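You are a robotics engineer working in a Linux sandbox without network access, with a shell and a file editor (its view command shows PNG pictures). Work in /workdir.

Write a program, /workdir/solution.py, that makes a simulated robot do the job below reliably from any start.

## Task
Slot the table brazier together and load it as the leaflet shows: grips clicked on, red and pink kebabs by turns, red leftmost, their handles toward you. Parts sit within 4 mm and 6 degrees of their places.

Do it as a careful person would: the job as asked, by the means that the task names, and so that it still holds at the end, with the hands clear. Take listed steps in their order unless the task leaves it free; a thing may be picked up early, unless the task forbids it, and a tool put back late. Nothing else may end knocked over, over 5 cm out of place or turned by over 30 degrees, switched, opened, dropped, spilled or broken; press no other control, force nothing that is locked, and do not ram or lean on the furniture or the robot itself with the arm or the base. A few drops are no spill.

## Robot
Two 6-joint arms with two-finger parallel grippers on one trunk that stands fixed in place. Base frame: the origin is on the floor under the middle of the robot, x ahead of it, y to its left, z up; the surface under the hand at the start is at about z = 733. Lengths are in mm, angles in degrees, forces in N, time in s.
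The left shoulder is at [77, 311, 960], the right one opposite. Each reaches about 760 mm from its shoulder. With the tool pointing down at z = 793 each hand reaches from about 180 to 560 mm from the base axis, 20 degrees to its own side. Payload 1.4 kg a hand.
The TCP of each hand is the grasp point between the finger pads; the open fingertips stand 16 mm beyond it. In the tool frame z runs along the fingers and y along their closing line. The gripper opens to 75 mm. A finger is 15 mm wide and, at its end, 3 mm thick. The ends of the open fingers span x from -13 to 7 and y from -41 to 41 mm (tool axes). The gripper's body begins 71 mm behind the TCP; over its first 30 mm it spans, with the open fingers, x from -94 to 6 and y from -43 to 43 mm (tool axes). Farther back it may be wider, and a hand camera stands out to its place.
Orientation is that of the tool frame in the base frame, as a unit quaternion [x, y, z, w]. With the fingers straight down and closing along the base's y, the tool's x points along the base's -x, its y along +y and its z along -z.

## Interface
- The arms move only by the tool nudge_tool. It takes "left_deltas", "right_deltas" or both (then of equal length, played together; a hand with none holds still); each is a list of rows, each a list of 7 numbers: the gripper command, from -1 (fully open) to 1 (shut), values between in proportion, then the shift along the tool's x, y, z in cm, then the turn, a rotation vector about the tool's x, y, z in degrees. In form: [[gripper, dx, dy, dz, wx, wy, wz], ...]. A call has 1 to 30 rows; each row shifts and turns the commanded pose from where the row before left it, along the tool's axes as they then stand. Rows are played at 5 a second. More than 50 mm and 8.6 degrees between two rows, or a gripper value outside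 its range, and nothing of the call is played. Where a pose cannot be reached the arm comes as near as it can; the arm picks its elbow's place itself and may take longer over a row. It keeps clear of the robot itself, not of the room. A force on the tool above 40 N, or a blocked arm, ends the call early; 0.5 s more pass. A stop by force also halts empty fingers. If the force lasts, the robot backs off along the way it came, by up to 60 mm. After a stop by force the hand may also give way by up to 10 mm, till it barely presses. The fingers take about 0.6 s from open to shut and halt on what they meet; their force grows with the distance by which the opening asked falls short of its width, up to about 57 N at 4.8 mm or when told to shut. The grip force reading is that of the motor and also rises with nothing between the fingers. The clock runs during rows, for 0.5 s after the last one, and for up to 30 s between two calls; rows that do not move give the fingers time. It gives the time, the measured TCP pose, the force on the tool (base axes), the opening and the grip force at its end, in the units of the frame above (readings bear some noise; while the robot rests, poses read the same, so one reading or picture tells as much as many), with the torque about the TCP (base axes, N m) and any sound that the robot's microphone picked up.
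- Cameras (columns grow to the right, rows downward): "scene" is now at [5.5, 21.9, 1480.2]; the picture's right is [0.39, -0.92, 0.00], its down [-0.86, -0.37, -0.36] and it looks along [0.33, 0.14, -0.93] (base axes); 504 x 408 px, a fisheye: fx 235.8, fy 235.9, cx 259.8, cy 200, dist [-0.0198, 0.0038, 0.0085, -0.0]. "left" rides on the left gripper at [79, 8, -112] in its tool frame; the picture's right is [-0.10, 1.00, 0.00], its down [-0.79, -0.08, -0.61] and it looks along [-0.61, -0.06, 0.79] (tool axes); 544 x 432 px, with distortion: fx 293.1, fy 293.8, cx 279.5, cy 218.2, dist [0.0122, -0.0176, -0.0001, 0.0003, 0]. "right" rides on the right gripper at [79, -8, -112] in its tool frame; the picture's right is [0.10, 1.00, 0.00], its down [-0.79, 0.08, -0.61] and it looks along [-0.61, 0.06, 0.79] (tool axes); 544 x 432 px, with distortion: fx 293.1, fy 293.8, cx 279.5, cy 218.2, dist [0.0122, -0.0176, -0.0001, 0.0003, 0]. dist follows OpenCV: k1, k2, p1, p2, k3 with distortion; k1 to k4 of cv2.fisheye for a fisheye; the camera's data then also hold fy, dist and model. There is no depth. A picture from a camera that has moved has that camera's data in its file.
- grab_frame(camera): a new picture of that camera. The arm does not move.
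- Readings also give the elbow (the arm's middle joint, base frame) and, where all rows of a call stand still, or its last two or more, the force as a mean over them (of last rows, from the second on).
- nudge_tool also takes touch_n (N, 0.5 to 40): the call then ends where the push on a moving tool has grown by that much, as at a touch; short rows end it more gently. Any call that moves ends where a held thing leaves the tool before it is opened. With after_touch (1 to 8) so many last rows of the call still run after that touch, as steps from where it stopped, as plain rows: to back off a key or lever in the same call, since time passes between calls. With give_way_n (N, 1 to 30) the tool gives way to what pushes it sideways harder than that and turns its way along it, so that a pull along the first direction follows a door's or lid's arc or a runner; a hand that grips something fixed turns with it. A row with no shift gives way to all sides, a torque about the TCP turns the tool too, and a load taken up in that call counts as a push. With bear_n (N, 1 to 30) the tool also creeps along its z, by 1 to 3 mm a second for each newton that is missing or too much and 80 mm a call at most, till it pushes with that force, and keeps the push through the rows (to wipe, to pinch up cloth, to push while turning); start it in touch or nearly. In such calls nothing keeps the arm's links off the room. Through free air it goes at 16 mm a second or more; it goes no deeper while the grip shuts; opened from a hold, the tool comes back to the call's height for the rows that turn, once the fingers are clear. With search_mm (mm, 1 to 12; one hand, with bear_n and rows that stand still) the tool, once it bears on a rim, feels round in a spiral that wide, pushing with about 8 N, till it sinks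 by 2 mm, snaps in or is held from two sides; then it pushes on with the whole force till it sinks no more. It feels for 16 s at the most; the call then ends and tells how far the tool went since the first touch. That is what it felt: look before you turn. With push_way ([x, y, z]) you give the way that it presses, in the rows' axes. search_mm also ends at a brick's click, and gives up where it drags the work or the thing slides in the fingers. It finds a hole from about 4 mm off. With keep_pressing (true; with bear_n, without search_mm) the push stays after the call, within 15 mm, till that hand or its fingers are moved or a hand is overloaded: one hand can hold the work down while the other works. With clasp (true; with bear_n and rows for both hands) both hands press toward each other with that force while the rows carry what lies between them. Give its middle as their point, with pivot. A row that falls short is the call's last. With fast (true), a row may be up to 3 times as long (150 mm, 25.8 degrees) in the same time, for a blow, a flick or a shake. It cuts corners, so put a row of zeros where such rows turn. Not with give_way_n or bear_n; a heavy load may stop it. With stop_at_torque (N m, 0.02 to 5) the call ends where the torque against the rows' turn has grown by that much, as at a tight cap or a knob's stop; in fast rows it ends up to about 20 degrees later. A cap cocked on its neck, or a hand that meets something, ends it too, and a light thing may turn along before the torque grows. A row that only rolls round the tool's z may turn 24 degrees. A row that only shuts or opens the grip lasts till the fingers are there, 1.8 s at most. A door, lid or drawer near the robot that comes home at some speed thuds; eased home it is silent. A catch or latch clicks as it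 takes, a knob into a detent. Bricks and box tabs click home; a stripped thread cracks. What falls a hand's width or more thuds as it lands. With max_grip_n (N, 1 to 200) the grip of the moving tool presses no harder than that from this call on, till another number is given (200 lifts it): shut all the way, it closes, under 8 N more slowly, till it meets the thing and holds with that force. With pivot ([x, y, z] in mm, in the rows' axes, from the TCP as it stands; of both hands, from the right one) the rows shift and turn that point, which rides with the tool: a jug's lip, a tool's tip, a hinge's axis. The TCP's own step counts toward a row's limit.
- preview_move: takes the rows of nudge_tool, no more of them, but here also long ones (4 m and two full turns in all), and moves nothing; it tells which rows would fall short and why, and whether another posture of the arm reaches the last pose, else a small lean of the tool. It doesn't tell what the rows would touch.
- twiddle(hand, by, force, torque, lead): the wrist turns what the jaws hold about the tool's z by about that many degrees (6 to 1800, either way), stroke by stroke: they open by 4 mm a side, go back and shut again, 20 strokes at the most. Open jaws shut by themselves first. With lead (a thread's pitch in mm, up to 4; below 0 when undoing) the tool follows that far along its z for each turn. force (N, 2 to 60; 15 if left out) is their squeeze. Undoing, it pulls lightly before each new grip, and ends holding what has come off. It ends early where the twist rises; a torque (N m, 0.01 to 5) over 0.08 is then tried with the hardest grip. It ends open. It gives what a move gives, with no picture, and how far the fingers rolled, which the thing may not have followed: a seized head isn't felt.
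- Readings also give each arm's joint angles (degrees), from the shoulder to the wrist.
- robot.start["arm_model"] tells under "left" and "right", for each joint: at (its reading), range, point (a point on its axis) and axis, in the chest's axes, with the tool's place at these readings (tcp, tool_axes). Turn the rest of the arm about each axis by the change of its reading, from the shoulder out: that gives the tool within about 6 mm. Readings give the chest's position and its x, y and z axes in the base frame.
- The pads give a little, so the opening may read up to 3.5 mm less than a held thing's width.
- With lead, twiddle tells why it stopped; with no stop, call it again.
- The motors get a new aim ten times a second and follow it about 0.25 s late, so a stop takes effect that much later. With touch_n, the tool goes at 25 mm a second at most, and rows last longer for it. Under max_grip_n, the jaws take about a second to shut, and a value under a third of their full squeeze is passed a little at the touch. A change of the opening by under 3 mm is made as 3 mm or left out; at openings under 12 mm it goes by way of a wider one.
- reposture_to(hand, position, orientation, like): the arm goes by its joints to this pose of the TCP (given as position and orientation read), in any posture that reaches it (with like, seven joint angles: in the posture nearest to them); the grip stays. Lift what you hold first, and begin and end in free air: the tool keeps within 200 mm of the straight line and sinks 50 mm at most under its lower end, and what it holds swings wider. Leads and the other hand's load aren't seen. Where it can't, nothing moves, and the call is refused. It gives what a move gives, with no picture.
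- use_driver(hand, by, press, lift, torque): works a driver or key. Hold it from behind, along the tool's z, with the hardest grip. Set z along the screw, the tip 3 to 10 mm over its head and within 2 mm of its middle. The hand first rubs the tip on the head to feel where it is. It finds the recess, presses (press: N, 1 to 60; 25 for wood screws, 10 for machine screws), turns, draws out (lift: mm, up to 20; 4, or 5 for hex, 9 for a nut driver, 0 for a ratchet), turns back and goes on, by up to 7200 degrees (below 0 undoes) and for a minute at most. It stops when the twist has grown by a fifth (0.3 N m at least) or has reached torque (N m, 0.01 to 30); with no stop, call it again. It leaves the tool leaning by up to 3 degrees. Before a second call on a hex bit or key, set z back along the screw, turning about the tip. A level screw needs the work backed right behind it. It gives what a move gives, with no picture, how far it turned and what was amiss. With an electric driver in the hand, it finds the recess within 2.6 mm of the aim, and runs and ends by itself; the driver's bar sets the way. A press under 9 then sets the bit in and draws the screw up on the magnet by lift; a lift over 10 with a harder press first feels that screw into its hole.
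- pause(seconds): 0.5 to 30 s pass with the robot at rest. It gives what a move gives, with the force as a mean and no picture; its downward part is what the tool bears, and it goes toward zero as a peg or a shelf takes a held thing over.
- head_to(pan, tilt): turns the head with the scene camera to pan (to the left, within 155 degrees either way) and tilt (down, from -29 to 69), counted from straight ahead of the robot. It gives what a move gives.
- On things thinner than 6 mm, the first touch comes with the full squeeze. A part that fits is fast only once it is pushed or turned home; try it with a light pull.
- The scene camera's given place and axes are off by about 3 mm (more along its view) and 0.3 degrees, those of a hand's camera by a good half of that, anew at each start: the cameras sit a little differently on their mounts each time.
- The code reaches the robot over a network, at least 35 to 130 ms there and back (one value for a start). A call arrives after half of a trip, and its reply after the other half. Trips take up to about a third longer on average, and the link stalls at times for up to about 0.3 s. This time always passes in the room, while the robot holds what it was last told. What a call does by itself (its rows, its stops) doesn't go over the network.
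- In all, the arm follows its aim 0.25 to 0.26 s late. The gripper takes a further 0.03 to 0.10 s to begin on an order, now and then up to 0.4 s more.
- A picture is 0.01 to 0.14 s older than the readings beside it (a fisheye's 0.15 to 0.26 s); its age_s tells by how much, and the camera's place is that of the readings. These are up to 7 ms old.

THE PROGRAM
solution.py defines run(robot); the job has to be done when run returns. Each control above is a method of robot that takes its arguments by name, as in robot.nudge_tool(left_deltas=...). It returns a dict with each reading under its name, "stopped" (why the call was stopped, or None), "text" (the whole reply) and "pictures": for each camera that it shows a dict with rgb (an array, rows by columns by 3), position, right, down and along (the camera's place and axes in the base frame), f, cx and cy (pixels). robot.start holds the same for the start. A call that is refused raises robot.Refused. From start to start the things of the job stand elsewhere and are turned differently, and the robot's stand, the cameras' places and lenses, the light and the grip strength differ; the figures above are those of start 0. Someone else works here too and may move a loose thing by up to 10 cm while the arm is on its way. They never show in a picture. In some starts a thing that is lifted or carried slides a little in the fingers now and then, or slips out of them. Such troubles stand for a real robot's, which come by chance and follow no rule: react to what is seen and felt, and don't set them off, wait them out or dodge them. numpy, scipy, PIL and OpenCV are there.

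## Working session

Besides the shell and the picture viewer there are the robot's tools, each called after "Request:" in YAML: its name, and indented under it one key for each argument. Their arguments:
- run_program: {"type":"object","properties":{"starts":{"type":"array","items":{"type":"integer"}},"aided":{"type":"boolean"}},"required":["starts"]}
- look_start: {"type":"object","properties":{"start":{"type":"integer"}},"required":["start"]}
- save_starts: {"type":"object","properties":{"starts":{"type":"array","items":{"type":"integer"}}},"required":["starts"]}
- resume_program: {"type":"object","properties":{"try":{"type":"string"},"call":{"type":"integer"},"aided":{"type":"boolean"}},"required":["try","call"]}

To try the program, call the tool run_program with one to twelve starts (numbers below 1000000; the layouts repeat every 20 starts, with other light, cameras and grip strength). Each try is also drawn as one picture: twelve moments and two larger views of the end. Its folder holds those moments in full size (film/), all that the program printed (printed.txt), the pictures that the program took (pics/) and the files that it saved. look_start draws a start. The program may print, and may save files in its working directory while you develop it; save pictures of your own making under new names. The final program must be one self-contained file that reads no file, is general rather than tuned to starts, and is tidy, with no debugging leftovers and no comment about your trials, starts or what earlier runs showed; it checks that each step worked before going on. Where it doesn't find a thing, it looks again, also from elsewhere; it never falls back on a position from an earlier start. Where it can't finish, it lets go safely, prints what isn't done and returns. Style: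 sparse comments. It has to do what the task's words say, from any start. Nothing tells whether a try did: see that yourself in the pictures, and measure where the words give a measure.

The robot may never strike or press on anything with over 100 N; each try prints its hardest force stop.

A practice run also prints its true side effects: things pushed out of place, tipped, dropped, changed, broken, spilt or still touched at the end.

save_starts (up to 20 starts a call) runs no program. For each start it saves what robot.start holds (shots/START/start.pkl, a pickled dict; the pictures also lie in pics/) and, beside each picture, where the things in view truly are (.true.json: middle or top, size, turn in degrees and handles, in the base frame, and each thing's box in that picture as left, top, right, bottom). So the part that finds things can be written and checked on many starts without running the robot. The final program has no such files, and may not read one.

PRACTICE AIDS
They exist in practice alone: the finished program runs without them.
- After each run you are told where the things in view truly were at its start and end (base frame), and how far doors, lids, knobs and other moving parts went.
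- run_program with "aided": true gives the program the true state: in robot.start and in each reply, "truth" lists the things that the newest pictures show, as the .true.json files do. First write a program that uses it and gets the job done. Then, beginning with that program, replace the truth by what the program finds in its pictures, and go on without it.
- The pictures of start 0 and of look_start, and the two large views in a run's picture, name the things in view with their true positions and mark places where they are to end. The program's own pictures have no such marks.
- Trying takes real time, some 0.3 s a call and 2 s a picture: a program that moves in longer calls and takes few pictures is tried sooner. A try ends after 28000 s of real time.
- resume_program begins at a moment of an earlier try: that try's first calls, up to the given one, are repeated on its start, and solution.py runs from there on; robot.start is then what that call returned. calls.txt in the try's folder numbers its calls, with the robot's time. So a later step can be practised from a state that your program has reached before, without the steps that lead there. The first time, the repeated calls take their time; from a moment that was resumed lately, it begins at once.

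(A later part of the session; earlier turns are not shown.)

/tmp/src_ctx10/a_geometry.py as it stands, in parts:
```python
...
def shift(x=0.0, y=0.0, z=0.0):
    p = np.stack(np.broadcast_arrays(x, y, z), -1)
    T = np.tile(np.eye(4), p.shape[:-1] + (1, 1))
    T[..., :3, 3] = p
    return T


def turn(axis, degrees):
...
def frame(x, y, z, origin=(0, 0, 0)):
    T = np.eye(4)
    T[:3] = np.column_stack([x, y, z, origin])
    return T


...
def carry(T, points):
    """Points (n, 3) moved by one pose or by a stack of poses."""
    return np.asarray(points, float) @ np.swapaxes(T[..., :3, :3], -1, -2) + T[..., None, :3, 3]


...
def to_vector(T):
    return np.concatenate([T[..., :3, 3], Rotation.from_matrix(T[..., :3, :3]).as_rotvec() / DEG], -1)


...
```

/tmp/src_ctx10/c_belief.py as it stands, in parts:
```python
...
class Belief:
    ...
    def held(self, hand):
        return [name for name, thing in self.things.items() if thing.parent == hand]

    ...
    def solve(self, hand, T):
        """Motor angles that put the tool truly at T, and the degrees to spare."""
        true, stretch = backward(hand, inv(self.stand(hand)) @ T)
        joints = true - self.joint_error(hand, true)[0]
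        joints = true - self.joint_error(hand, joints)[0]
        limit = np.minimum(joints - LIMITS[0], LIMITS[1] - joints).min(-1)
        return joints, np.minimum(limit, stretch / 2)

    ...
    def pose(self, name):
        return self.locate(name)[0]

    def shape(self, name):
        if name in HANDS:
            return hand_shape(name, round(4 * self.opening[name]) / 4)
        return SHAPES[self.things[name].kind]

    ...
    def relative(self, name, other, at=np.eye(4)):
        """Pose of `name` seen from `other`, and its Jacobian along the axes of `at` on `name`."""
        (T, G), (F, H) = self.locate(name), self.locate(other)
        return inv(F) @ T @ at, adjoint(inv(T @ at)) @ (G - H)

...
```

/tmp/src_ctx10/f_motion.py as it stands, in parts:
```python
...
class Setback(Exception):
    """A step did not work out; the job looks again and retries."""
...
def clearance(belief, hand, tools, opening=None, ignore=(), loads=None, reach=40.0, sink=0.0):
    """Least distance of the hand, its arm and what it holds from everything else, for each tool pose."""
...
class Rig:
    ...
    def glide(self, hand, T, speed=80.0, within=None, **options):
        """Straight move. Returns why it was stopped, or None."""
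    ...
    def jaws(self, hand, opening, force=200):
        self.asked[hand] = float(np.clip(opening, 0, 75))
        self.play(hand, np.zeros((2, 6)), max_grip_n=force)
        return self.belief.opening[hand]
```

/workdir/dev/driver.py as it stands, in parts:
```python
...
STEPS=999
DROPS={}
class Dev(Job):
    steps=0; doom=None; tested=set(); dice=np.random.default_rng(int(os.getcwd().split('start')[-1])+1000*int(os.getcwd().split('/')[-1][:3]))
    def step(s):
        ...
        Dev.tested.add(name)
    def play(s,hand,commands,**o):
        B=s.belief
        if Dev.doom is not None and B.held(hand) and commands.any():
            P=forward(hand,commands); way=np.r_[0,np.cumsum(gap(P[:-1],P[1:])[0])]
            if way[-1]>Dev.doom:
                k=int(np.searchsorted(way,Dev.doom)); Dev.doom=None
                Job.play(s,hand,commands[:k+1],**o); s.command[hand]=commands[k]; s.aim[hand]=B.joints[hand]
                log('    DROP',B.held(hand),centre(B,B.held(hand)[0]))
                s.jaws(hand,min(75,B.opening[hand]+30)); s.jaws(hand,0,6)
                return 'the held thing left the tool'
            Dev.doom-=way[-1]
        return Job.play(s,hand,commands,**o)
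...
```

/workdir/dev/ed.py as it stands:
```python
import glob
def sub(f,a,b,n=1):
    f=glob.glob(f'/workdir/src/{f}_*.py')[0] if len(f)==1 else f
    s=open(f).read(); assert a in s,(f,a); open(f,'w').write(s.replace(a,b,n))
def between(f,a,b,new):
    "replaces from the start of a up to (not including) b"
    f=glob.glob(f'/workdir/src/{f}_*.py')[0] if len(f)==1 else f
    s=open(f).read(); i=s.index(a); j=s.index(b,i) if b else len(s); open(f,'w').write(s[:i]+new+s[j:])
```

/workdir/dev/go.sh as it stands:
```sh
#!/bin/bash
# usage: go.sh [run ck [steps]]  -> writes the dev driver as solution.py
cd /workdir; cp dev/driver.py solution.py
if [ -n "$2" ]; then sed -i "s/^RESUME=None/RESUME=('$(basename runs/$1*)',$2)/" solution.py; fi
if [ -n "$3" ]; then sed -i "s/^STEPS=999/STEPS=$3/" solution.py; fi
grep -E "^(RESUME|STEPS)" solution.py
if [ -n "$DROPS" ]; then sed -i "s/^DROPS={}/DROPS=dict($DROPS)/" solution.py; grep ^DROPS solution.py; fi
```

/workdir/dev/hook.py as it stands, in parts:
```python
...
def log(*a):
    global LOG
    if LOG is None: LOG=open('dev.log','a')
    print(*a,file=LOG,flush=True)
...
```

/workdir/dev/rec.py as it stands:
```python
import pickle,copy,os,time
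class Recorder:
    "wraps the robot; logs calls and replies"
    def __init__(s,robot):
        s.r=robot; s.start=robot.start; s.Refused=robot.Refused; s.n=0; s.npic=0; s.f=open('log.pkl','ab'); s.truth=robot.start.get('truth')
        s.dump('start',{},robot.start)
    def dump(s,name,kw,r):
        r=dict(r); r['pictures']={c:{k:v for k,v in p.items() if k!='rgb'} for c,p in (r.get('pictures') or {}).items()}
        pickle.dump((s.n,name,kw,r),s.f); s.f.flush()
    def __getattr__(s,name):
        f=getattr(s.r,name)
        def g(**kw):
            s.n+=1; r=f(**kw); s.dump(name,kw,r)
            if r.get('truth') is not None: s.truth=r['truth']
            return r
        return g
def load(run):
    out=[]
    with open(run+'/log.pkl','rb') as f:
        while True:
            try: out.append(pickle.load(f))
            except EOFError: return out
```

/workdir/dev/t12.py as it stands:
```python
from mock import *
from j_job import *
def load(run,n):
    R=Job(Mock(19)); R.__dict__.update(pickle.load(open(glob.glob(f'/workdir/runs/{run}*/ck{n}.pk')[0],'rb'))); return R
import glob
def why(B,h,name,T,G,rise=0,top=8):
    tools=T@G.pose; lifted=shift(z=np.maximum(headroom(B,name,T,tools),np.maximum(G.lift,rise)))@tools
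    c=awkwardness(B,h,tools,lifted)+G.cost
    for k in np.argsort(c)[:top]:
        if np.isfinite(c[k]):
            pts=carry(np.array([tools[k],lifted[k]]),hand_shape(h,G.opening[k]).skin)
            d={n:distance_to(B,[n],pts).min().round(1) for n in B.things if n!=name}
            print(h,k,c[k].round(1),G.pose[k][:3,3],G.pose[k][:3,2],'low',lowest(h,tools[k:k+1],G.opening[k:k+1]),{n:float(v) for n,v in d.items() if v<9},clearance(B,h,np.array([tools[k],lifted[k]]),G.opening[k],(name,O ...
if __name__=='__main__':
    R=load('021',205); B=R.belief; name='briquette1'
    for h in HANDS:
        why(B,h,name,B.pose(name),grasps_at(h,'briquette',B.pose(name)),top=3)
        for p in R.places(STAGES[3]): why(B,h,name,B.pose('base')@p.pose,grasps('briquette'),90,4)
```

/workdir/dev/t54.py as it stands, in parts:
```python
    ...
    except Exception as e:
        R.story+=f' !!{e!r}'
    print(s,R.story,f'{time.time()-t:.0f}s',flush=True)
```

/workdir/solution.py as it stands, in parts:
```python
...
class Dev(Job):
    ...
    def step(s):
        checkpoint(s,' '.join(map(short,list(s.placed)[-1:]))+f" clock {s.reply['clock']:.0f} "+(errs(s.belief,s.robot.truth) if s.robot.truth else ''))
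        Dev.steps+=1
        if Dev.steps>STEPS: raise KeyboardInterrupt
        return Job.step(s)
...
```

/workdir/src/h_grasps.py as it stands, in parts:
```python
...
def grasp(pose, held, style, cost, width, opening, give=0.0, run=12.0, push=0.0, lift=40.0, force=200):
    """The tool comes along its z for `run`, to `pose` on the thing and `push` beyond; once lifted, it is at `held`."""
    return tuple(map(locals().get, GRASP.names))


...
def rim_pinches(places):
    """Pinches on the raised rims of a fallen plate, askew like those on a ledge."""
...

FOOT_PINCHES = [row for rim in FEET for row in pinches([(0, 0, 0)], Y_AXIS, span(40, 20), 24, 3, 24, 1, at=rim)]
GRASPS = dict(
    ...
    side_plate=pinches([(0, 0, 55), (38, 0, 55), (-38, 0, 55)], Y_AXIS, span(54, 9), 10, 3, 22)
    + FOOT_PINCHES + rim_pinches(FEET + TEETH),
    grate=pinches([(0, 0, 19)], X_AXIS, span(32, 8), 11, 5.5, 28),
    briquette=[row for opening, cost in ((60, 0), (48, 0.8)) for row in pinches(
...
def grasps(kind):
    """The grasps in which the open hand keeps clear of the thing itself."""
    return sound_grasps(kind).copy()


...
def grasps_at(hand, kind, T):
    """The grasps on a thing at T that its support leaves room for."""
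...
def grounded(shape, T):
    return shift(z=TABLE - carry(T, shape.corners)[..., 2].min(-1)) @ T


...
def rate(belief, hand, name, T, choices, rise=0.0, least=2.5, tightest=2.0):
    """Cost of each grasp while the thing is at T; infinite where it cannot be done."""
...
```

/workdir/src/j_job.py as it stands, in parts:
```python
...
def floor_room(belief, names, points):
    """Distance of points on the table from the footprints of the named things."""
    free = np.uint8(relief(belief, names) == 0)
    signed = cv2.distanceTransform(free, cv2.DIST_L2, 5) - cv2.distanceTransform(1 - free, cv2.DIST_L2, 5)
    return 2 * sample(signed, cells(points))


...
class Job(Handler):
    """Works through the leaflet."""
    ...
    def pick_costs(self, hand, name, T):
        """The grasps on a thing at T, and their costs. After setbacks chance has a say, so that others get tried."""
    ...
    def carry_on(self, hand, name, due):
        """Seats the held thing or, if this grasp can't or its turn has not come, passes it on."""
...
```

```bash
cd /workdir; cat src/b_shapes.py | sed -n 1,250p
```

```text
from a_geometry import *  # DEV


# ---------------------------------------------------------------- shapes

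# Log brightness, log red/green and log green/blue, relative to the table top.
WOOD, DARK, BROWN, RED, PINK, WHITE, ANY = range(7)
COLOURS = np.array([[0, 0, 0], [-0.8, -0.18, -0.33], [-0.4, 0.11, -0.04], [-0.45, 0.5, -0.3], [0.15, 0.05, -0.26],
                    [0.12, -0.18, -0.27], [0, 0, 0]])
UPRIGHT = turn("x", 90)
LENGTHWISE = frame((0, 1, 0), (0, 0, 1), (1, 0, 0))


class Shape:
    """Convex solids, for collisions and hiding, and the edges that a camera can see."""

    def __init__(self):
        self.solids, self.lines, self.slack = [], [], 0.35

    def solid(self, points, colour):
        self.solids.append((np.asarray(points, float), colour))

    def block(self, xs, ys, zs, colour, edges=False):
        self.solid(list(itertools.product(xs, ys, zs)), colour)
        if edges:
            self.prism([(xs[0], ys[0]), (xs[1], ys[0]), (xs[1], ys[1]), (xs[0], ys[1])], zs, colour)

    def line(self, a, b, normals, colour, widths=(99, 99)):
        self.lines.append((np.array(a, float), np.array(b, float), unit(normals), widths, colour, self.slack))

    def prism(self, outline, span, colour, at=np.eye(4), solid=False, ends=(0, 1), face=99, creases=True):
        """Edges of an outline, drawn out along z of `at`. The material lies to the left of the outline."""
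        a = np.array(outline, float)
        loops = [carry(at, np.c_[a, np.full(len(a), z)]) for z in span]
        step = np.roll(loops[0], -1, 0) - loops[0]
        axis, depth = at[:3, 2], span[1] - span[0]
        out = unit(np.cross(step, axis))
        for i in range(len(a)):
            for end in ends:
                self.line(loops[end][i], loops[end][i] + step[i], (out[i], axis * (2 * end - 1)), colour,
                          (depth, face))
            if depth > 6:
                self.line(loops[0][i], loops[1][i], (out[i - 1], out[i]), colour,
                          norm(step[[i - 1, i]]) * creases)
        if solid:
            self.solid(np.vstack(loops), colour)

    def finish(self, spacing=12.0):
        self.hulls = [hull(points.tobytes(), spacing) for points, _ in self.solids]
        self.planes = np.vstack([planes for planes, _ in self.hulls])
        self.counts = np.array([len(planes) for planes, _ in self.hulls])
        self.colours = np.array([colour for _, colour in self.solids])
        self.skin = np.vstack([skin for _, skin in self.hulls])
        self.corners = np.vstack([points for points, _ in self.solids])
        self.middle = (self.corners.min(0) + self.corners.max(0)) / 2
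        self.radius = norm(self.corners - self.middle).max()
        rows = []
        for k, (a, b, normals, widths, colour, slack) in enumerate(self.lines):
            length = norm(b - a)
            n = int(np.clip(length / 3, 1, 6 + length / 10))
            rows += [np.r_[a + (b - a) * (i + 0.75) / (n + 0.5), (b - a) / length, normals.ravel(), widths,
                           length / n, colour, k + slack / 10] for i in range(n)]
        self.samples = np.array(rows).reshape(-1, 17)
        return self


@functools.lru_cache(maxsize=4000)
def hull(raw, spacing):
    """Face planes of a convex solid, and points spread over its edges and faces."""
    points = np.frombuffer(raw).reshape(-1, 3)
    convex = ConvexHull(points)
    planes = convex.equations[np.unique(convex.equations.round(3), axis=0, return_index=True)[1]]
    skin = [points]
    pairs = {tuple(sorted(pair)) for face in convex.simplices for pair in itertools.combinations(face, 2)}
    for i, j in sorted(pairs):
        faces = (np.abs(points[[i, j]] @ planes[:, :3].T + planes[:, 3]) < 0.05).all(0).sum()
        n = int(norm(points[i] - points[j]) / (spacing if faces > 1 else 2 * spacing))
        skin.append(np.linspace(points[i], points[j], n + 2)[1:-1])
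    skin = np.vstack(skin)
    extra = skin[len(points):]
    extra = extra[np.unique((extra / (0.6 * spacing)).round(), axis=0, return_index=True)[1]]
    return planes, np.vstack([points, extra])


def mirrored(half):
    return half + [(-x, z) for x, z in half[::-1]]


def rounded(x, y, r, n=4):
    quarter = [(x - r + r * np.cos(t * DEG), y - r + r * np.sin(t * DEG)) for t in np.linspace(0, 90, n)]
    return mirrored([(a, -b) for a, b in quarter[::-1]] + quarter)


def circle(r, n, x=0.0, y=0.0, phase=0.0):
    t = (phase + np.arange(n) * 360 / n) * DEG
    return np.c_[x + r * np.cos(t), y + r * np.sin(t)]


FLOOR, END_X, SIDE_Y, LEDGE, TAB_TOP, SIDE_RISE, NOTCH = 9.0, 122.0, 65.0, 35.0, 125.0, 30.0, 67.0
NOTCHES = (-95, -57, -19, 19, 57, 95)


def base_shape():
    s = Shape()
    s.block((-148, 148), (-100.5, 100.5), (4, FLOOR), DARK)
    s.prism(rounded(150, 102.5, 10), (12, 17.3), DARK, ends=(1,), face=0)
    for a in (1, -1):
        s.block((-144, 144), sorted((a * 98.5, a * 102.5)), (5.5, 17.3), DARK)
        s.block(sorted((a * 146, a * 150)), (-96, 96), (5.5, 17.3), DARK)
        for b in (1, -1):
            x0, x1 = a * END_X - 8, a * END_X + 8
            s.block((x0, x1), sorted((b * 70, b * 97)), (FLOOR, 29), ANY)
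            for x, out in ((x0, -1), (x1, 1)):
                s.line((x, b * 70, 29), (x, b * 97, 29), ((out, 0, 0), UP), ANY, (25, 4))
            s.line((x0, b * 97, 29), (x1, b * 97, 29), ((0, b, 0), UP), ANY, (25, 4))
    s.slack = 1.3
    s.prism(rounded(150, 102.5, 10), (10, 15), DARK, ends=(0,))
    return s.finish(20)


def end_plate_shape():
    s = Shape()
    s.prism(mirrored([(90, 0), (90, 91), (86, 95), (70, 95), (67, 92), (67, 60), (63, 60), (63, 92), (60, 95),
                      (15, 95), (15, 121), (11, TAB_TOP)]), (-1.5, 1.5), DARK, UPRIGHT)
    for xs, zs in [((-90, 90), (0, 60)), ((-63, 63), (60, 95)), ((67, 90), (60, 95)), ((-90, -67), (60, 95)),
                   ((-15, 15), (95, TAB_TOP))]:
        s.block(xs, (-1.5, 1.5), zs, DARK)
    s.block((-45, 45), (-16, 16), (LEDGE - 4, LEDGE), DARK, edges=True)
    return s.finish()


def side_plate_shape():
    s = Shape()
    half = [(117, 0), (120, 3), (120, 30), (124, 30), (124, 3), (127, 0), (140, 0), (140, 71), (136, 75)]
    for x in NOTCHES[:2:-1]:
        half += [(x + 9, 75), (x + 6, NOTCH), (x - 6, NOTCH), (x - 9, 75)]
    s.prism(mirrored(half), (-1.5, 1.5), ANY, UPRIGHT)
    for x in range(-90, 91, 30):
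        s.prism(circle(4.5, 8, x, 28)[::-1], (-1.5, 1.5), ANY, UPRIGHT)
    for xs, zs in [((-120, 120), (0, 30)), ((124, 140), (0, 30)), ((-140, -124), (0, 30)), ((-140, 140), (30, NOTCH))]:
        s.block(xs, (-1.5, 1.5), zs, ANY)
    for a, b in zip((-148,) + NOTCHES, NOTCHES + (148,)):
        s.block((a + 8, b - 8), (-1.5, 1.5), (NOTCH, 75), ANY)
    return s.finish()


def grate_shape():
    s = Shape()
    s.prism(mirrored([(113.7, -58.4), (113.7, 58.4)]), (0, 3), DARK, face=7)
    bars = np.linspace(-55.3, 55.3, 9)
    for y in bars:
        s.block((-114, 114), (y - 3, y + 3), (0, 3), DARK)
    for x in (-110, 0, 110):
        s.block((x - 3.7, x + 3.7), (-58.4, 58.4), (0, 3), DARK)
    for a in (1, -1):
        x0, x1 = sorted((a * 3.5, a * 106.2))
        for y0, y1 in zip(bars[:-1] + 3, bars[1:] - 3):
            s.prism([(x0, y0), (x0, y1), (x1, y1), (x1, y0)], (0, 3), DARK, face=7)
        for y in (-22.5, 22.5):
            s.block(sorted((a * 36, a * 97)), (y - 3, y + 3), (3, 12), DARK)
    s.block((-2.2, 2.2), (-13.5, 13.5), (3, 31.5), DARK, edges=True)
    return s.finish(20)


def briquette_shape():
    s = Shape()
    s.prism(circle(18, 6), (-43, 43), DARK, LENGTHWISE, solid=True)
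    return s.finish()


def grip_shape():
    s = Shape()
    s.prism(mirrored([(29.6, 0.4), (29.6, 25.6)]), (-6.1, 6.1), BROWN, UPRIGHT, solid=True)
    return s.finish(8)


def kebab_shape(meat, radius):
    s = Shape()
    s.slack = 0.55
    s.prism(rounded(7.3, 6.1, 2.5, 3), (-159.3, -96), BROWN, LENGTHWISE, solid=True, face=0, creases=False)
    for xs in ((-96, -48), (48, 89.5)):
        s.block(xs, (-4.6, 4.6), (-1, 1), ANY, edges=True)
    s.slack = 1.3
    s.prism(circle(radius, 10), (-52, 52), meat, LENGTHWISE, solid=True, ends=(), face=0, creases=False)
    return s.finish()


def tray_shape():
    s = Shape()
    s.block((-142, 142), (-149, 149), (0, 4), WHITE)
    s.slack = 1.2
    s.prism(rounded(144, 151, 14), (3, 10), WHITE, face=0)
    for a in (1, -1):
        s.block((-138, 138), sorted((a * 147, a * 151)), (0, 11), WHITE)
        s.block(sorted((a * 140, a * 144)), (-145, 145), (0, 11), WHITE)
    return s.finish(30)


RACK_PITCH, RACK_FLOOR = 55.0, 6.0


def rack_shape():
    s = Shape()
    for x in (-40, 40):
        s.block((x - 9, x + 9), (-28, 3 * RACK_PITCH + 28), (0, RACK_FLOOR), ANY)
        for k in range(4):
            s.block((x - 9, x + 9), (k * RACK_PITCH - 11, k * RACK_PITCH + 11), (RACK_FLOOR, 22), ANY)
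    return s.finish(30)


def leaflet_shape():
    s = Shape()
    s.prism(mirrored([(210, 0), (210, 306)]), (-5, 0), WHITE, turn("x", 59), solid=True, ends=(1,))
    s.solid([(x, y, z) for x in (-210, 210) for y, z in ((5, 0), (160, 0), (160, 250))], WHITE)
    return s.finish(60)


SHAPES = dict(base=base_shape(), end_plate=end_plate_shape(), side_plate=side_plate_shape(), grate=grate_shape(),
              briquette=briquette_shape(), grip=grip_shape(), red_kebab=kebab_shape(RED, 14.4),
              pink_kebab=kebab_shape(PINK, 11.9), tray=tray_shape(), rack=rack_shape(), leaflet=leaflet_shape())

# Corners of the finger on the +y side, with its pad at y = 0.
FINGER_OUTER = np.array([[6.4, 2.2, 16], [6.2, 6.9, -9.7], [7.3, 18.5, -41.5], [7.8, 22.1, -51.7]])
FINGER_BACK = np.array([[-5.2, 0, 15.8], [-17.6, 0, 1.6], [-33.4, 1.2, -14.5]])


@functools.lru_cache(maxsize=200)
def hand_shape(hand, opening):
    s = Shape()
    for a in (1, -1):
        def moved(points):
            return (np.array(points, float) + (0, opening / 2, 0)) * (1, a, 1)
        s.solid(moved([(x, y, z) for z, thick, back in ((16, 3, -5.5), (-10, 6.5, -33))
                       for x in (6.5, back) for y in (0, thick)]), DARK)
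        s.solid(moved([(x, y, z) for z, thick, back in ((-10, 6.5, -33), (-53, 23, -80))
                       for x in (6.5, back) for y in (0, thick)]), DARK)
        s.solid(moved(list(itertools.product((-94, 6.5), (-35 if a == SIDE[hand] else 2, 23), (-70, -53)))), DARK)
        for p, q in zip(FINGER_OUTER, FINGER_OUTER[1:]):
            s.line(*moved([p, q]), ((1, 0, 0), (0, a, 0.2)), DARK)
        for p, q in zip(FINGER_BACK, FINGER_BACK[1:]):
            s.line(*moved([p, q]), ((0, -a, 0), (-0.7, 0, 0.7)), DARK)
    s.block((-94, 10), (-43, 43), (-82, -68), DARK)
    s.block((-94, -73), (-20, 20), (-103, -82), DARK)
    s.solid([(x, y, z) for x, y in circle(31, 8, -44) for z in (-195, -82)], DARK)
    s.body = len(s.solids)
    s.block((73, 99), (8 * SIDE[hand] - 13, 8 * SIDE[hand] + 13), (-132, -106), DARK)
    s.block((-15, 73), (-8, 8), (-145, -125), DARK)
    return s.finish(10)
```

```bash
cd /workdir/dev; cat t47.py; python3 t47.py | cut -c1-220 | tail -40
```

```text
from hook import *
from rec import load
import glob,re
for run in sorted(glob.glob('/workdir/runs/0[1-9]*')):
    if not os.path.exists(run+'/log.pkl'): continue
    try: L=load(run)
    except Exception as e: continue
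    out=[]
    for i,(n,name,kw,r) in enumerate(L):
        if r.get('stopped') and 'left the tool' in str(r['stopped']):
            h='left' if 'left_deltas' in kw else 'right'; p=L[i-1][3] if 'left_position' in L[i-1][3] else next(x[3] for x in L[i::-1][1:] if 'left_position' in x[3])
            out.append(f"[{n}] {h} rows{len(kw[h+'_deltas'])} w{p[h+'_grip_width']} from{np.round(p[h+'_position'])} at{np.round(r[h+'_position'])} {r.get('heard')}")
    if len(L)>150 or out: print(run[-12:],len(L),*out,sep='\n    ' if out else ' ')
/040_start38 232
/042_start23 541
/042_start40
    441
    [209] left rows16 w35.3 from[309. -77. 805.] at[464. 102. 899.] None
    [227] left rows7 w35.3 from[304. 330. 760.] at[305. 332. 801.] None
/043_start31 517
/043_start34 474
/043_start56 282
/043_start78 533
/044_start21 591
/044_start30
    432
    [337] left rows7 w14.8 from[ 378. -121.  755.] at[ 382. -123.  796.] None
    [351] left rows21 w14.8 from[ 373. -120.  797.] at[436. -37. 894.] None
/044_start35 577
/044_start47
    312
    [160] left rows10 w2.8 from[448.  -8. 831.] at[454. -11. 880.] None
/044_start57 524
/044_start76
    533
    [499] right rows8 w23.4 from[ 508. -349.  772.] at[ 511. -349.  814.] None
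/045_start30
    40
    [337] left rows8 w10.4 from[ 377. -122.  757.] at[ 379. -123.  794.] None
    [354] left rows18 w10.8 from[ 357. -166.  795.] at[408. -90. 914.] None
/046_start45 1346
/046_start50
    562
    [496] right rows24 w23.2 from[ 438. -272.  802.] at[282. -20. 965.] None
    [521] left rows30 w21.1 from[323. -83. 852.] at[383. 287. 979.] None
/046_start54 1364
/046_start62
    244
    [139] left rows30 w2.9 from[444. 292. 844.] at[419. 282. 871.] None
/046_start66 372
/046_start68 405
/046_start73 588
/046_start79 626
```

```bash
cd /workdir/dev; python3 - <<'EOF'
from ed import *
sub('h','''    + FOOT_PINCHES + rim_pinches(FEET + TEETH),
''','''    + FOOT_PINCHES + rim_pinches(FEET + TEETH) + notch_pinches(),
''')
sub('h','''FOOT_PINCHES = [''','''def notch_pinches():
    """A side plate that lies flat fits between the fingers only at a notch."""
    rows = []
    for x, face, sign in itertools.product(NOTCHES[1:-1], (1, -1), (1, -1)):
        y, z = sign * UP, -face * Y_AXIS
        T = frame(np.cross(y, z), y, z, (x, 0, NOTCH / 2 + 0.5)) @ shift(1, 0, -16.3)
        rows.append(grasp(T, T @ shift(z=1.2), "ends", 3 + abs(x) / 20, NOTCH + 2, 75, give=0.5, push=3.5, lift=60))
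    return rows


FOOT_PINCHES = [''')
EOF
python3 -c "
from t12 import *
G=grasps('side_plate'); print(len(G),(G.style=='ends').sum())"
(OMP_NUM_THREADS=1 timeout 500 python3 t54.py flat 0 2 6 1 3 > /tmp/a.txt 2>&1 &  (OMP_NUM_THREADS=1 timeout 250 python3 t54.py flat 10 14 19;OMP_NUM_THREADS=1 timeout 250 python3 t54.py rack 0 ) > /tmp/b.txt 2>&1; wait); cat /tmp/a.txt /tmp/b.txt | cut -c1-200
```

```text
446 16
0 L_L0 LR1 [502,259,140]L0 LRL1  13s
2 L0 LR1 [467,181,274]L0 L !!Setback('no way there') 11s
6 L0 LR1 [377,-48,137]L0  !!Setback('no way to take a side_plate to its place') 9s
1 R_R_R_R_L0 LR1 [298,378,194]L0 L !!Setback('no way there') 23s
3 L_L0 LR1 [283,287,156]L0 LRL1  7s
10 L_L0 L1 [391,-107,148]L0  !!Setback('no way to take a side_plate to its place') 10s
14 L_L0 L1 [372,221,123]L0  !!Setback('no way to take a side_plate to its place') 9s
19 R_L_L0 LR1 [342,182,211]L0 LRL1  16s
0 L_L0 LR1 [433,-38,15]LRL1  6s
```

```bash
cd /workdir/dev; python3 - <<'EOF'
from ed import *
sub('/workdir/dev/t54.py','''        R.story+=f' !!{e!r}'
''','''        R.story+=f' !!{e!r}'
        if V:
            import traceback; from t12 import why
            print([f'{f.name}:{f.lineno}' for f in traceback.extract_tb(e.__traceback__)])
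            for h in HANDS:
                G=grasps_at(h,'side_plate',B.pose(n)); G=G[G.style=='ends']; print(h,rate(B,h,n,B.pose(n),G).round(1),R.pick_costs(h,n,B.pose(n))[1][-16:].round(1),clearance(B,h,B.pose(h))); why(B,h,n,B.pose(n),G,top=2)
''')
EOF
(OMP_NUM_THREADS=1 timeout 500 python3 t54.py flat 2 6 -v > /tmp/a.txt 2>&1 &  OMP_NUM_THREADS=1 timeout 250 python3 t54.py flat 10 14 -v > /tmp/b.txt 2>&1; wait); cat /tmp/a.txt /tmp/b.txt | grep -v ">>" | cut -c1-250
```

```text
['<module>:24', 'step:377', 'carry_on:290', 'hand_over:125', 'go:265', 'travel:255']
left [0.4 inf inf inf 0.6 inf inf inf inf inf inf inf inf inf inf inf] [6.3 inf inf inf 4.5 inf inf inf inf inf inf inf inf inf inf inf] -1.485748291015625
left 5 4.2 [-20.   16.3  34. ] [ 0. -1.  0.] low [56.8] {'end_plate1': -0.30000001192092896, 'side_plate2': 0.30000001192092896} [-7.8 12. ]
left 9 4.2 [18.  16.3 34. ] [ 0. -1.  0.] low [56.2] {'end_plate1': -1.100000023841858, 'side_plate2': -1.2000000476837158} [-8.5  3.4]
right [inf inf inf inf inf inf inf inf inf inf inf inf inf inf inf inf] [inf inf inf inf inf inf inf inf inf inf inf inf inf inf inf inf] 40.0
2 L0 LR1 [467,181,274]L0 L !!Setback('no way there') 12s
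['<module>:24', 'step:384', 'fetch:323', 'choose:221']
left [inf inf inf inf inf inf inf inf inf inf inf inf inf inf inf inf] [inf inf inf inf inf inf inf inf inf inf inf inf inf inf inf inf] 26.63421630859375
left 8 4.4 [20.  16.3 34. ] [ 0. -1.  0.] low [1.8] {'base': -0.30000001192092896, 'end_plate2': -1.2999999523162842, 'side_plate2': -1.399999976158142} [-11.7  -6.7]
left 12 6.1 [58.  16.3 34. ] [ 0. -1.  0.] low [1.8] {'base': -0.30000001192092896, 'end_plate2': -1.2999999523162842, 'side_plate2': -1.399999976158142} [-7.7 -6.7]
right [inf inf inf inf inf inf inf inf inf inf inf inf inf inf inf inf] [inf inf inf inf inf inf inf inf inf inf inf inf inf inf inf inf] 40.0
right 8 4.2 [20.  16.3 34. ] [ 0. -1.  0.] low [1.8] {'base': -0.30000001192092896, 'end_plate2': -1.2999999523162842, 'side_plate2': -1.399999976158142} [-11.7  -6.7]
right 4 4.2 [-18.   16.3  34. ] [ 0. -1.  0.] low [1.8] {'base': -0.30000001192092896, 'end_plate2': -1.399999976158142, 'side_plate2': -1.100000023841858} [-5.6 -5.3]
6 L0 LR1 [377,-48,137]L0  !!Setback('no way to take a side_plate to its place') 8s
['<module>:24', 'step:384', 'fetch:323', 'choose:221']
left [inf inf inf inf inf inf inf inf inf inf inf inf inf inf inf inf] [inf inf inf inf inf inf inf inf inf inf inf inf inf inf inf inf] 25.68060302734375
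left 12 6.4 [58.  16.3 34. ] [ 0. -1.  0.] low [1.8] {'base': -0.699999988079071, 'end_plate2': -1.2999999523162842, 'side_plate2': -1.399999976158142, 'tray': -1.399999976158142} [-11.6  -6.8]
right [inf inf inf inf inf inf inf inf inf inf inf inf inf inf inf inf] [inf inf inf inf inf inf inf inf inf inf inf inf inf inf inf inf] 39.414787627022676
right 8 4.2 [20.  16.3 34. ] [ 0. -1.  0.] low [1.8] {'base': -0.699999988079071, 'end_plate2': -1.899999976158142, 'red_kebab3': 0.699999988079071, 'side_plate2': -1.100000023841858, 'tray': -1.7999999523162842} [-6.9 -5.2]
right 4 4.2 [-18.   16.3  34. ] [ 0. -1.  0.] low [1.8] {'base': -1.2000000476837158, 'end_plate2': -1.7999999523162842, 'red_kebab3': -2.200000047683716, 'tray': -1.7999999523162842} [-4.2 -1.8]
10 L_L0 L1 [391,-107,148]L0  !!Setback('no way to take a side_plate to its place') 10s
['<module>:24', 'step:384', 'fetch:323', 'choose:221']
left [inf inf inf inf inf inf inf inf inf inf inf inf inf inf inf inf] [inf inf inf inf inf inf inf inf inf inf inf inf inf inf inf inf] 24.20623779296875
left 8 4.1 [20.  16.3 34. ] [ 0. -1.  0.] low [1.8] {'base': 8.399999618530273, 'end_plate1': -1.0, 'side_plate2': -0.800000011920929} [-14.2  -3.2]
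left 4 4.1 [-18.   16.3  34. ] [ 0. -1.  0.] low [1.8] {'base': -1.7000000476837158, 'end_plate1': -1.399999976158142, 'side_plate2': -1.5} [-14.2  -3.7]
right [inf inf inf inf inf inf inf inf inf inf inf inf inf inf inf inf] [inf inf inf inf inf inf inf inf inf inf inf inf inf inf inf inf] 39.46457250998411
14 L_L0 L1 [372,221,123]L0  !!Setback('no way to take a side_plate to its place') 9s
```

```bash
cd /workdir/dev; for r in 044_start57 044_start21 043_start78; do python3 lg.py $r | grep -E "^CK" | head -16 | cut -c1-60 | tr '\n' ';'; echo; done; python3 - <<'EOF'
from ed import *
sub('/workdir/dev/driver.py','''    def play(s,hand''','''    def carry_on(s,hand,name,due):
        if KINDS[name] in TOPPLE and s.belief.things[name].parent:
            ang=TOPPLE.pop(KINDS[name]); B=s.belief; sh=B.shape(name); local=inv(B.relative(name,hand)[0])
            x,y,a=Dev.dice.uniform((270,-150,0),(520,420,360),(3000,3)).T
            rest=shift(x,y)@turn('z',a); P=shift(z=8)@grounded(sh,rest@turn('x',ang))
            room=floor_room(B,set(B.things)-{name},carry(grounded(sh,rest@turn('x',90)),sh.skin)).min(1)
            ok=np.flatnonzero((room>min(40,room.max()-12))&(B.solve(hand,P@local)[1]>5)&(B.solve(hand,shift(z=90)@P@local)[1]>5))
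            k=next(k for k in ok if clearance(B,hand,P[k]@local)>5)
            s.go(hand,shift(z=60)@P[k]@local); s.glide(hand,P[k]@local); log('    TOPPLE',to_vector(P[k]))
            s.jaws(hand,70); s.glide(hand,shift(z=80)@B.pose(hand)); s.jaws(hand,0,6); raise Setback('toppled')
        return Job.carry_on(s,hand,name,due)
    def play(s,hand''')
sub('/workdir/dev/driver.py','DROPS={}\n','DROPS={}\nTOPPLE={}\n')
open('go.sh','a').write('''\nif [ -n "$TOPPLE" ]; then sed -i "s/^TOPPLE={}/TOPPLE=dict($TOPPLE)/" solution.py; grep ^TOPPLE solution.py; fi\n''')
EOF
```

```text
CK 0 clock 0 t=0;CK 40 clock 78 t=117;CK 48 clock 110 t=137;CK 63 clock 134 t=162;CK 78 clock 158 t=188;CK 92 E1 clock 180 t=211;CK 101 E1 clock 198 E2:2/0/137 t=224;CK 116 E1 clock 225 E2:2/0/76 t=252;CK 128 E2 clock 241 t=269;CK 138 E2 clock 258 t=281;CK 156 S1 clock 285 t=318;CK 165 S1 clock 299 t=329;CK 184 S2 clock 334 t=377;CK 194 S2 clock 352 t=390;CK 208 G clock 374 t=414;CK 217 G clock 392 t=426;
CK 0 clock 0 t=0;CK 40 clock 80 p1:11/0 p3:12/0 t=125;CK 49 clock 120 p1:11/0 p3:12/0 t=151;CK 57 clock 137 p1:11/0 p3:12/0 t=170;CK 69 clock 156 p1:11/0 p3:12/0 t=186;CK 78 clock 170 p1:11/0 p3:12/0 t=200;CK 100 clock 200 p1:11/0 p3:12/0 t=227;CK 117 clock 219 p1:11/0 p3:12/0 t=245;CK 128 clock 237 p1:11/0 p3:12/0 t=258;CK 146 E1 clock 261 p1:11/0 p3:12/0 t=281;CK 157 E1 clock 281 p1:11/0 p3:12/0 t=296;CK 174 E1 clock 312 p1:11/0 p3:12/0 t=331;CK 188 E2 clock 330 p1:11/0 p3:12/0 t=350;CK 199 E2 clock 348 p1:11/0 p3:12/0 t=365;CK 216 S1 clock 372 p1:11/0 p3:12/0 t=399;CK 226 S1 clock 391 p1:11/0 p3:12/0 t=415;
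CK 0 clock 0 t=0;CK 40 clock 83 t=91;CK 48 clock 102 t=106;CK 56 clock 112 t=117;CK 67 clock 132 t=133;CK 75 clock 148 t=150;CK 87 clock 170 t=167;CK 90 clock 177 t=174;CK 98 clock 189 t=186;CK 118 clock 216 t=214;CK 135 clock 236 t=235;CK 144 clock 249 t=246;CK 157 E2 clock 269 t=270;CK 166 E2 clock 289 t=287;CK 181 E2 clock 315 t=320;CK 195 E1 clock 335 t=345;
```

```bash
cd /workdir; TOPPLE="side_plate=62" bash dev/go.sh; sed -i "s/^        Dev.steps+=1/        Dev.steps+=1\n        if sum('side' in n for n in s.placed)==2: raise KeyboardInterrupt/" solution.py
```

```text
RESUME=None
STEPS=999
TOPPLE=dict(side_plate=62)
```

Request:
run_program:
  starts: [80,82,86,90]
  aided: true

```text
start 80: the program ran to its end; ended at 246 s after 134 calls; force stops 0; side effects: mangal side is still touched; picture: runs/047_start80/film.png
truly, at the start (base frame, mm): brazier base middle [517.0, 103.0, 747.0], turned -98.0 degrees; brazier end plate middle [729.0, 313.0, 762.0], turned 85.0 degrees; notched side plate middle [440.0, 430.0, 776.0], turned -90.0 degrees; brazier end plate middle [605.0, 430.0, 801.0], turned -90.0 degrees; notched side plate middle [495.0, 430.0, 776.0], turned -90.0 degrees; coal grate middle [313.0, 433.0, 749.0], turned 81.0 degrees; charcoal briquette middle [309.0, 244.0, 749.0], turned 134.0 degrees; charcoal briquette middle [319.0, -65.0, 749.0], turned 107.0 degrees; lamb cube kebab middle [556.0, -162.0, 751.0], turned -100.0 degrees; minced kebab middle [539.0, -254.0, 751.0], turned -100.0 degrees; lamb cube kebab middle [547.0, -208.0, 751.0], turned -100.0 degrees; minced kebab middle [513.0, -393.0, 751.0], turned -100.0 degrees; lamb cube kebab middle [522.0, -347.0, 751.0], turned -100.0 degrees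; minced kebab middle [530.0, -301.0, 751.0], turned -100.0 degrees; wooden carrying grip middle [314.0, -158.0, 739.0], turned 44.0 degrees; wooden carrying grip middle [311.0, -246.0, 739.0], turned 115.0 degrees
truly, at the end (base frame, mm): brazier base middle [492.0, 74.0, 747.0], turned -88.0 degrees; brazier end plate middle [497.0, -48.0, 804.0], turned 2.0 degrees; notched side plate middle [440.0, 430.0, 821.0], turned -90.0 degrees; brazier end plate middle [487.0, 196.0, 804.0], turned -178.0 degrees; notched side plate middle [495.0, 430.0, 776.0], turned -90.0 degrees; coal grate middle [313.0, 433.0, 749.0], turned 81.0 degrees; charcoal briquette middle [309.0, 244.0, 749.0], turned 134.0 degrees; charcoal briquette middle [319.0, -65.0, 749.0], turned 107.0 degrees; lamb cube kebab middle [556.0, -162.0, 751.0], turned -100.0 degrees; minced kebab middle [539.0, -254.0, 751.0], turned -100.0 degrees; lamb cube kebab middle [547.0, -208.0, 751.0], turned -100.0 degrees; minced kebab middle [513.0, -393.0, 751.0], turned -100.0 degrees; lamb cube kebab middle [522.0, -347.0, 751.0], turned -100.0 degrees; minced kebab middle [530.0, -301.0, 751.0], turned -100.0 degrees; wooden carrying grip middle [314.0, -158.0, 739.0], turned 44.0 degrees; wooden carrying grip middle [311.0, -246.0, 739.0], turned 115.0 degrees

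start 82: the program ran to its end; ended at 219 s after 116 calls; force stops 0; side effects: mangal side is still touched; picture: runs/047_start82/film.png
truly, at the start (base frame, mm): brazier base middle [454.0, 22.0, 747.0], turned -91.0 degrees; brazier end plate middle [500.0, 330.0, 801.0], turned -90.0 degrees; notched side plate middle [390.0, 330.0, 776.0], turned -90.0 degrees; brazier end plate middle [630.0, 291.0, 750.0], turned 16.0 degrees; notched side plate middle [445.0, 330.0, 776.0], turned -90.0 degrees; coal grate middle [290.0, 341.0, 749.0], turned 95.0 degrees; charcoal briquette middle [255.0, -1.0, 749.0], turned -130.0 degrees; charcoal briquette middle [251.0, -118.0, 749.0], turned 87.0 degrees; lamb cube kebab middle [434.0, -199.0, 751.0], turned -84.0 degrees; minced kebab middle [444.0, -293.0, 751.0], turned -84.0 degrees; lamb cube kebab middle [439.0, -246.0, 751.0], turned -84.0 degrees; minced kebab middle [458.0, -433.0, 751.0], turned -84.0 degrees; lamb cube kebab middle [453.0, -386.0, 751.0], turned -84.0 degrees; minced kebab middle [449.0, -340.0, 751.0], turned -84.0 degrees; wooden carrying grip middle [236.0, -213.0, 739.0], turned -39.0 degrees; wooden carrying grip middle [243.0, -406.0, 746.0], turned -109.0 degrees
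truly, at the end (base frame, mm): brazier base middle [454.0, 22.0, 747.0], turned -91.0 degrees; brazier end plate middle [455.0, 144.0, 804.0], turned 179.0 degrees; notched side plate middle [391.0, 330.0, 822.0], turned -90.0 degrees; brazier end plate middle [452.0, -100.0, 804.0], turned -1.0 degrees; notched side plate middle [445.0, 330.0, 776.0], turned -90.0 degrees; coal grate middle [290.0, 341.0, 749.0], turned 95.0 degrees; charcoal briquette middle [255.0, -1.0, 749.0], turned -130.0 degrees; charcoal briquette middle [251.0, -118.0, 749.0], turned 87.0 degrees; lamb cube kebab middle [434.0, -199.0, 751.0], turned -84.0 degrees; minced kebab middle [444.0, -293.0, 751.0], turned -84.0 degrees; lamb cube kebab middle [439.0, -246.0, 751.0], turned -84.0 degrees; minced kebab middle [458.0, -433.0, 751.0], turned -84.0 degrees; lamb cube kebab middle [453.0, -386.0, 751.0], turned -84.0 degrees; minced kebab middle [449.0, -340.0, 751.0], turned -84.0 degrees; wooden carrying grip middle [236.0, -213.0, 739.0], turned -39.0 degrees; wooden carrying grip middle [243.0, -406.0, 746.0], turned -109.0 degrees

start 86: the program ran to its end; ended at 248 s after 131 calls; force stops 0; side effects: mangal side is still touched; picture: runs/047_start86/film.png
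truly, at the start (base frame, mm): brazier base middle [488.0, 82.0, 747.0], turned -91.0 degrees; brazier end plate middle [500.0, 430.0, 801.0], turned -90.0 degrees; notched side plate middle [390.0, 430.0, 776.0], turned -90.0 degrees; brazier end plate middle [601.0, 370.0, 750.0], turned 76.0 degrees; notched side plate middle [445.0, 430.0, 776.0], turned -90.0 degrees; coal grate middle [287.0, 454.0, 749.0], turned -91.0 degrees; charcoal briquette middle [279.0, 224.0, 749.0], turned -100.0 degrees; charcoal briquette middle [249.0, 109.0, 749.0], turned -126.0 degrees; lamb cube kebab middle [448.0, -150.0, 751.0], turned -91.0 degrees; minced kebab middle [447.0, -244.0, 751.0], turned -91.0 degrees; lamb cube kebab middle [448.0, -197.0, 751.0], turned -91.0 degrees; minced kebab middle [445.0, -385.0, 751.0], turned -91.0 degrees; lamb cube kebab middle [445.0, -338.0, 751.0], turned -91.0 degrees; minced kebab middle [446.0, -291.0, 751.0], turned -91.0 degrees; wooden carrying grip middle [291.0, -44.0, 739.0], turned -136.0 degrees; wooden carrying grip middle [217.0, -283.0, 739.0], turned -33.0 degrees
truly, at the end (base frame, mm): brazier base middle [464.0, 70.0, 747.0], turned -90.0 degrees; brazier end plate middle [464.0, 192.0, 804.0], turned 180.0 degrees; notched side plate middle [389.0, 430.0, 822.0], turned -90.0 degrees; brazier end plate middle [464.0, -52.0, 804.0], turned 0.0 degrees; notched side plate middle [445.0, 430.0, 776.0], turned -90.0 degrees; coal grate middle [287.0, 454.0, 749.0], turned -91.0 degrees; charcoal briquette middle [279.0, 224.0, 749.0], turned -100.0 degrees; charcoal briquette middle [249.0, 109.0, 749.0], turned -126.0 degrees; lamb cube kebab middle [448.0, -150.0, 751.0], turned -91.0 degrees; minced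 kebab middle [447.0, -244.0, 751.0], turned -91.0 degrees; lamb cube kebab middle [448.0, -197.0, 751.0], turned -91.0 degrees; minced kebab middle [445.0, -385.0, 751.0], turned -91.0 degrees; lamb cube kebab middle [445.0, -338.0, 751.0], turned -91.0 degrees; minced kebab middle [446.0, -291.0, 751.0], turned -91.0 degrees; wooden carrying grip middle [291.0, -44.0, 739.0], turned -136.0 degrees; wooden carrying grip middle [217.0, -283.0, 739.0], turned -33.0 degrees

start 90: the program ran to its end; ended at 229 s after 116 calls; force stops 0; side effects: mangal side is still touched; picture: runs/047_start90/film.png
truly, at the start (base frame, mm): brazier base middle [439.0, 113.0, 747.0], turned -93.0 degrees; brazier end plate middle [500.0, 430.0, 801.0], turned -90.0 degrees; notched side plate middle [390.0, 430.0, 776.0], turned -90.0 degrees; brazier end plate middle [652.0, 434.0, 795.0], turned 22.0 degrees; notched side plate middle [445.0, 430.0, 776.0], turned -90.0 degrees; coal grate middle [259.0, 447.0, 749.0], turned -89.0 degrees; charcoal briquette middle [264.0, 214.0, 749.0], turned -97.0 degrees; charcoal briquette middle [273.0, 75.0, 749.0], turned 124.0 degrees; lamb cube kebab middle [468.0, -134.0, 751.0], turned -96.0 degrees; minced kebab middle [459.0, -227.0, 751.0], turned -96.0 degrees; lamb cube kebab middle [463.0, -181.0, 751.0], turned -96.0 degrees; minced kebab middle [444.0, -368.0, 751.0], turned -96.0 degrees; lamb cube kebab middle [449.0, -321.0, 751.0], turned -96.0 degrees; minced kebab middle [454.0, -274.0, 751.0], turned -96.0 degrees; wooden carrying grip middle [269.0, -36.0, 739.0], turned -177.0 degrees; wooden carrying grip middle [249.0, -222.0, 739.0], turned 25.0 degrees
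truly, at the end (base frame, mm): brazier base middle [465.0, 91.0, 747.0], turned -87.0 degrees; brazier end plate middle [459.0, 212.0, 804.0], turned -177.0 degrees; notched side plate middle [388.0, 430.0, 822.0], turned -90.0 degrees; brazier end plate middle [471.0, -31.0, 804.0], turned 3.0 degrees; notched side plate middle [445.0, 430.0, 776.0], turned -90.0 degrees; coal grate middle [259.0, 447.0, 749.0], turned -89.0 degrees; charcoal briquette middle [264.0, 214.0, 749.0], turned -97.0 degrees; charcoal briquette middle [273.0, 75.0, 749.0], turned 124.0 degrees; lamb cube kebab middle [468.0, -134.0, 751.0], turned -96.0 degrees; minced kebab middle [459.0, -227.0, 751.0], turned -96.0 degrees; lamb cube kebab middle [463.0, -181.0, 751.0], turned -96.0 degrees; minced kebab middle [444.0, -368.0, 751.0], turned -96.0 degrees; lamb cube kebab middle [449.0, -321.0, 751.0], turned -96.0 degrees; minced kebab middle [454.0, -274.0, 751.0], turned -96.0 degrees; wooden carrying grip middle [269.0, -36.0, 739.0], turned -177.0 degrees; wooden carrying grip middle [249.0, -222.0, 739.0], turned 25.0 degrees
```

```bash
cd /workdir/dev; python3 lg.py 047_start80 | tail -6 | cut -c1-200; for s in 80 82 86 90; do python3 lg.py 047_start$s | grep ^CK | tail -2 | head -1; done; cat > t55.py <<'EOF'
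from t12 import *
import glob
for run in ('047_start80','047_start82','047_start86','047_start90'):
    n=sorted(int(f.split('ck')[-1][:-3]) for f in glob.glob(f'/workdir/runs/{run}/ck*.pk'))[-1]
    R=load(run,n); B=R.belief; hand='left'; name=B.held(hand)[0]; sh=B.shape(name); local=inv(B.relative(name,hand)[0])
    for ang in (25,40):
        x,y,a=np.random.default_rng(0).uniform((230,-150,0),(620,520,360),(6000,3)).T
        rest=shift(x,y)@turn('z',a); P=shift(z=8)@grounded(sh,rest@turn('x',ang))
        room=floor_room(B,set(B.things)-{name},carry(grounded(sh,rest@turn('x',90)),sh.skin)).min(1)
        ok=(B.solve(hand,P@local)[1]>5)&(B.solve(hand,shift(z=90)@P@local)[1]>5)
        k=np.argsort(-room*ok)[:40]; c=clearance(B,hand,P[k]@local)
        print(run,n,ang,ok.sum(),room[k[:3]],c.max(),room[k][c>5][:2])
EOF
python3 t55.py
```

```text
  at grasp [-0.3 -0. 0.5]
  closed 2.7 [-0. -0.2 0.5 0.2 -0.1 -0.1]
  in hand 2.7 [-0.2 0.1 -0. -0.4 0. 0.2]
CK 134 E2 clock 246 t=281
  !! StopIteration step:377 carry_on:30
CK 134 end t=281
CK 134 E2 clock 246 t=281
CK 116 E1 clock 219 t=248
CK 131 E1 clock 248 g2:3/8/172 t=272
CK 116 E2 clock 229 t=252
047_start80 134 25 2289 [37.3 35.7 28.2] 6.9562530517578125 [-27.4]
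047_start80 134 40 1853 [37.3 35.7 28.2] 4.7685699462890625 []
047_start82 116 25 2198 [47.6 45.6 44.5] 8.0 [47.6 45.6]
047_start82 116 40 1825 [45.6 43.6 42.8] 8.0 [45.6 43.6]
047_start86 131 25 2141 [   1.     0.8 -103.6] 8.000000000000114 [16.8]
047_start86 131 40 1802 [   0.8  -95.3 -102.6] 4.494476318359375 []
047_start90 116 25 2160 [-60.9 -13.2 -18.3] 2.325573682785034 []
047_start90 116 40 1815 [-83.2 -11.5 -10.5] -0.29248046875 []
```

```bash
cd /workdir/dev; python3 - <<'EOF'
from ed import *
sub('/workdir/dev/driver.py','''            x,y,a=Dev.dice.uniform((270,-150,0),(520,420,360),(3000,3)).T''','''            x,y,a=Dev.dice.uniform((230,-150,0),(560,520,360),(8000,3)).T''')
sub('/workdir/dev/driver.py','''ok=np.flatnonzero((room>min(40,room.max()-12))&(B.solve(hand,P@local)[1]>5)&(B.solve(hand,shift(z=90)@P@local)[1]>5))''','''ok=np.argsort(-room*((B.solve(hand,P@local)[1]>5)&(B.solve(hand,shift(z=90)@P@local)[1]>5)))[:200]''')
sub('/workdir/dev/driver.py','P[k]@local)>5)','P[k]@local)>1)')
EOF
cd ..; TOPPLE="side_plate=30" bash dev/go.sh 047_start82 116; sed -i "s/^        Dev.steps+=1/        Dev.steps+=1\n        if sum('side' in n for n in s.placed)==2: raise KeyboardInterrupt/" solution.py
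```

```text
RESUME=('047_start82',116)
STEPS=999
TOPPLE=dict(side_plate=30)
```

Request:
resume_program:
  try: "047_start82"
  call: 116
  aided: true

```text
start 82: the program ran to its end; ended at 440 s after 129 calls; force stops 2, the hardest at 40 N; side effects: none; picture: runs/048_start82/film.png
truly, at the start (base frame, mm): brazier base middle [454.0, 22.0, 747.0], turned -91.0 degrees; brazier end plate middle [500.0, 330.0, 801.0], turned -90.0 degrees; notched side plate middle [390.0, 330.0, 776.0], turned -90.0 degrees; brazier end plate middle [630.0, 291.0, 750.0], turned 16.0 degrees; notched side plate middle [445.0, 330.0, 776.0], turned -90.0 degrees; coal grate middle [290.0, 341.0, 749.0], turned 95.0 degrees; charcoal briquette middle [255.0, -1.0, 749.0], turned -130.0 degrees; charcoal briquette middle [251.0, -118.0, 749.0], turned 87.0 degrees; lamb cube kebab middle [434.0, -199.0, 751.0], turned -84.0 degrees; minced kebab middle [444.0, -293.0, 751.0], turned -84.0 degrees; lamb cube kebab middle [439.0, -246.0, 751.0], turned -84.0 degrees; minced kebab middle [458.0, -433.0, 751.0], turned -84.0 degrees; lamb cube kebab middle [453.0, -386.0, 751.0], turned -84.0 degrees; minced kebab middle [449.0, -340.0, 751.0], turned -84.0 degrees; wooden carrying grip middle [236.0, -213.0, 739.0], turned -39.0 degrees; wooden carrying grip middle [243.0, -406.0, 746.0], turned -109.0 degrees
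truly, at the end (base frame, mm): brazier base middle [454.0, 22.0, 747.0], turned -91.0 degrees; brazier end plate middle [455.0, 144.0, 803.0], turned 179.0 degrees; notched side plate middle [213.0, 577.0, 734.0], turned -165.0 degrees; brazier end plate middle [452.0, -100.0, 804.0], turned -1.0 degrees; notched side plate middle [388.0, 23.0, 808.0], turned 89.0 degrees; coal grate middle [290.0, 341.0, 749.0], turned 95.0 degrees; charcoal briquette middle [255.0, -1.0, 749.0], turned -130.0 degrees; charcoal briquette middle [251.0, -118.0, 749.0], turned 87.0 degrees; lamb cube kebab middle [434.0, -199.0, 751.0], turned -84.0 degrees; minced kebab middle [444.0, -293.0, 751.0], turned -84.0 degrees; lamb cube kebab middle [439.0, -246.0, 751.0], turned -84.0 degrees; minced kebab middle [458.0, -433.0, 751.0], turned -84.0 degrees; lamb cube kebab middle [453.0, -386.0, 751.0], turned -84.0 degrees; minced kebab middle [449.0, -340.0, 751.0], turned -84.0 degrees; wooden carrying grip middle [236.0, -213.0, 739.0], turned -39.0 degrees; wooden carrying grip middle [243.0, -406.0, 746.0], turned -109.0 degrees
setback: toppled
side_plate1 has slipped out of the fingers
setback: lost sight of side_plate1
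side_plate1 has slipped out of the fingers
setback: side_plate1 did not come along
side_plate1 has slipped out of the fingers
setback: missed side_plate1
setback: missed side_plate1
setback: no way to take a side_plate to its place
setback: no way to take a side_plate to its place
setback: no way to take a side_plate to its place
setback: no way to take a side_plate to its place
not done: grate, side_plate1, red_kebab1, red_kebab2, red_kebab3, pink_kebab1, pink_kebab2, pink_kebab3, briquette1, briquette2, grip1, grip2
```

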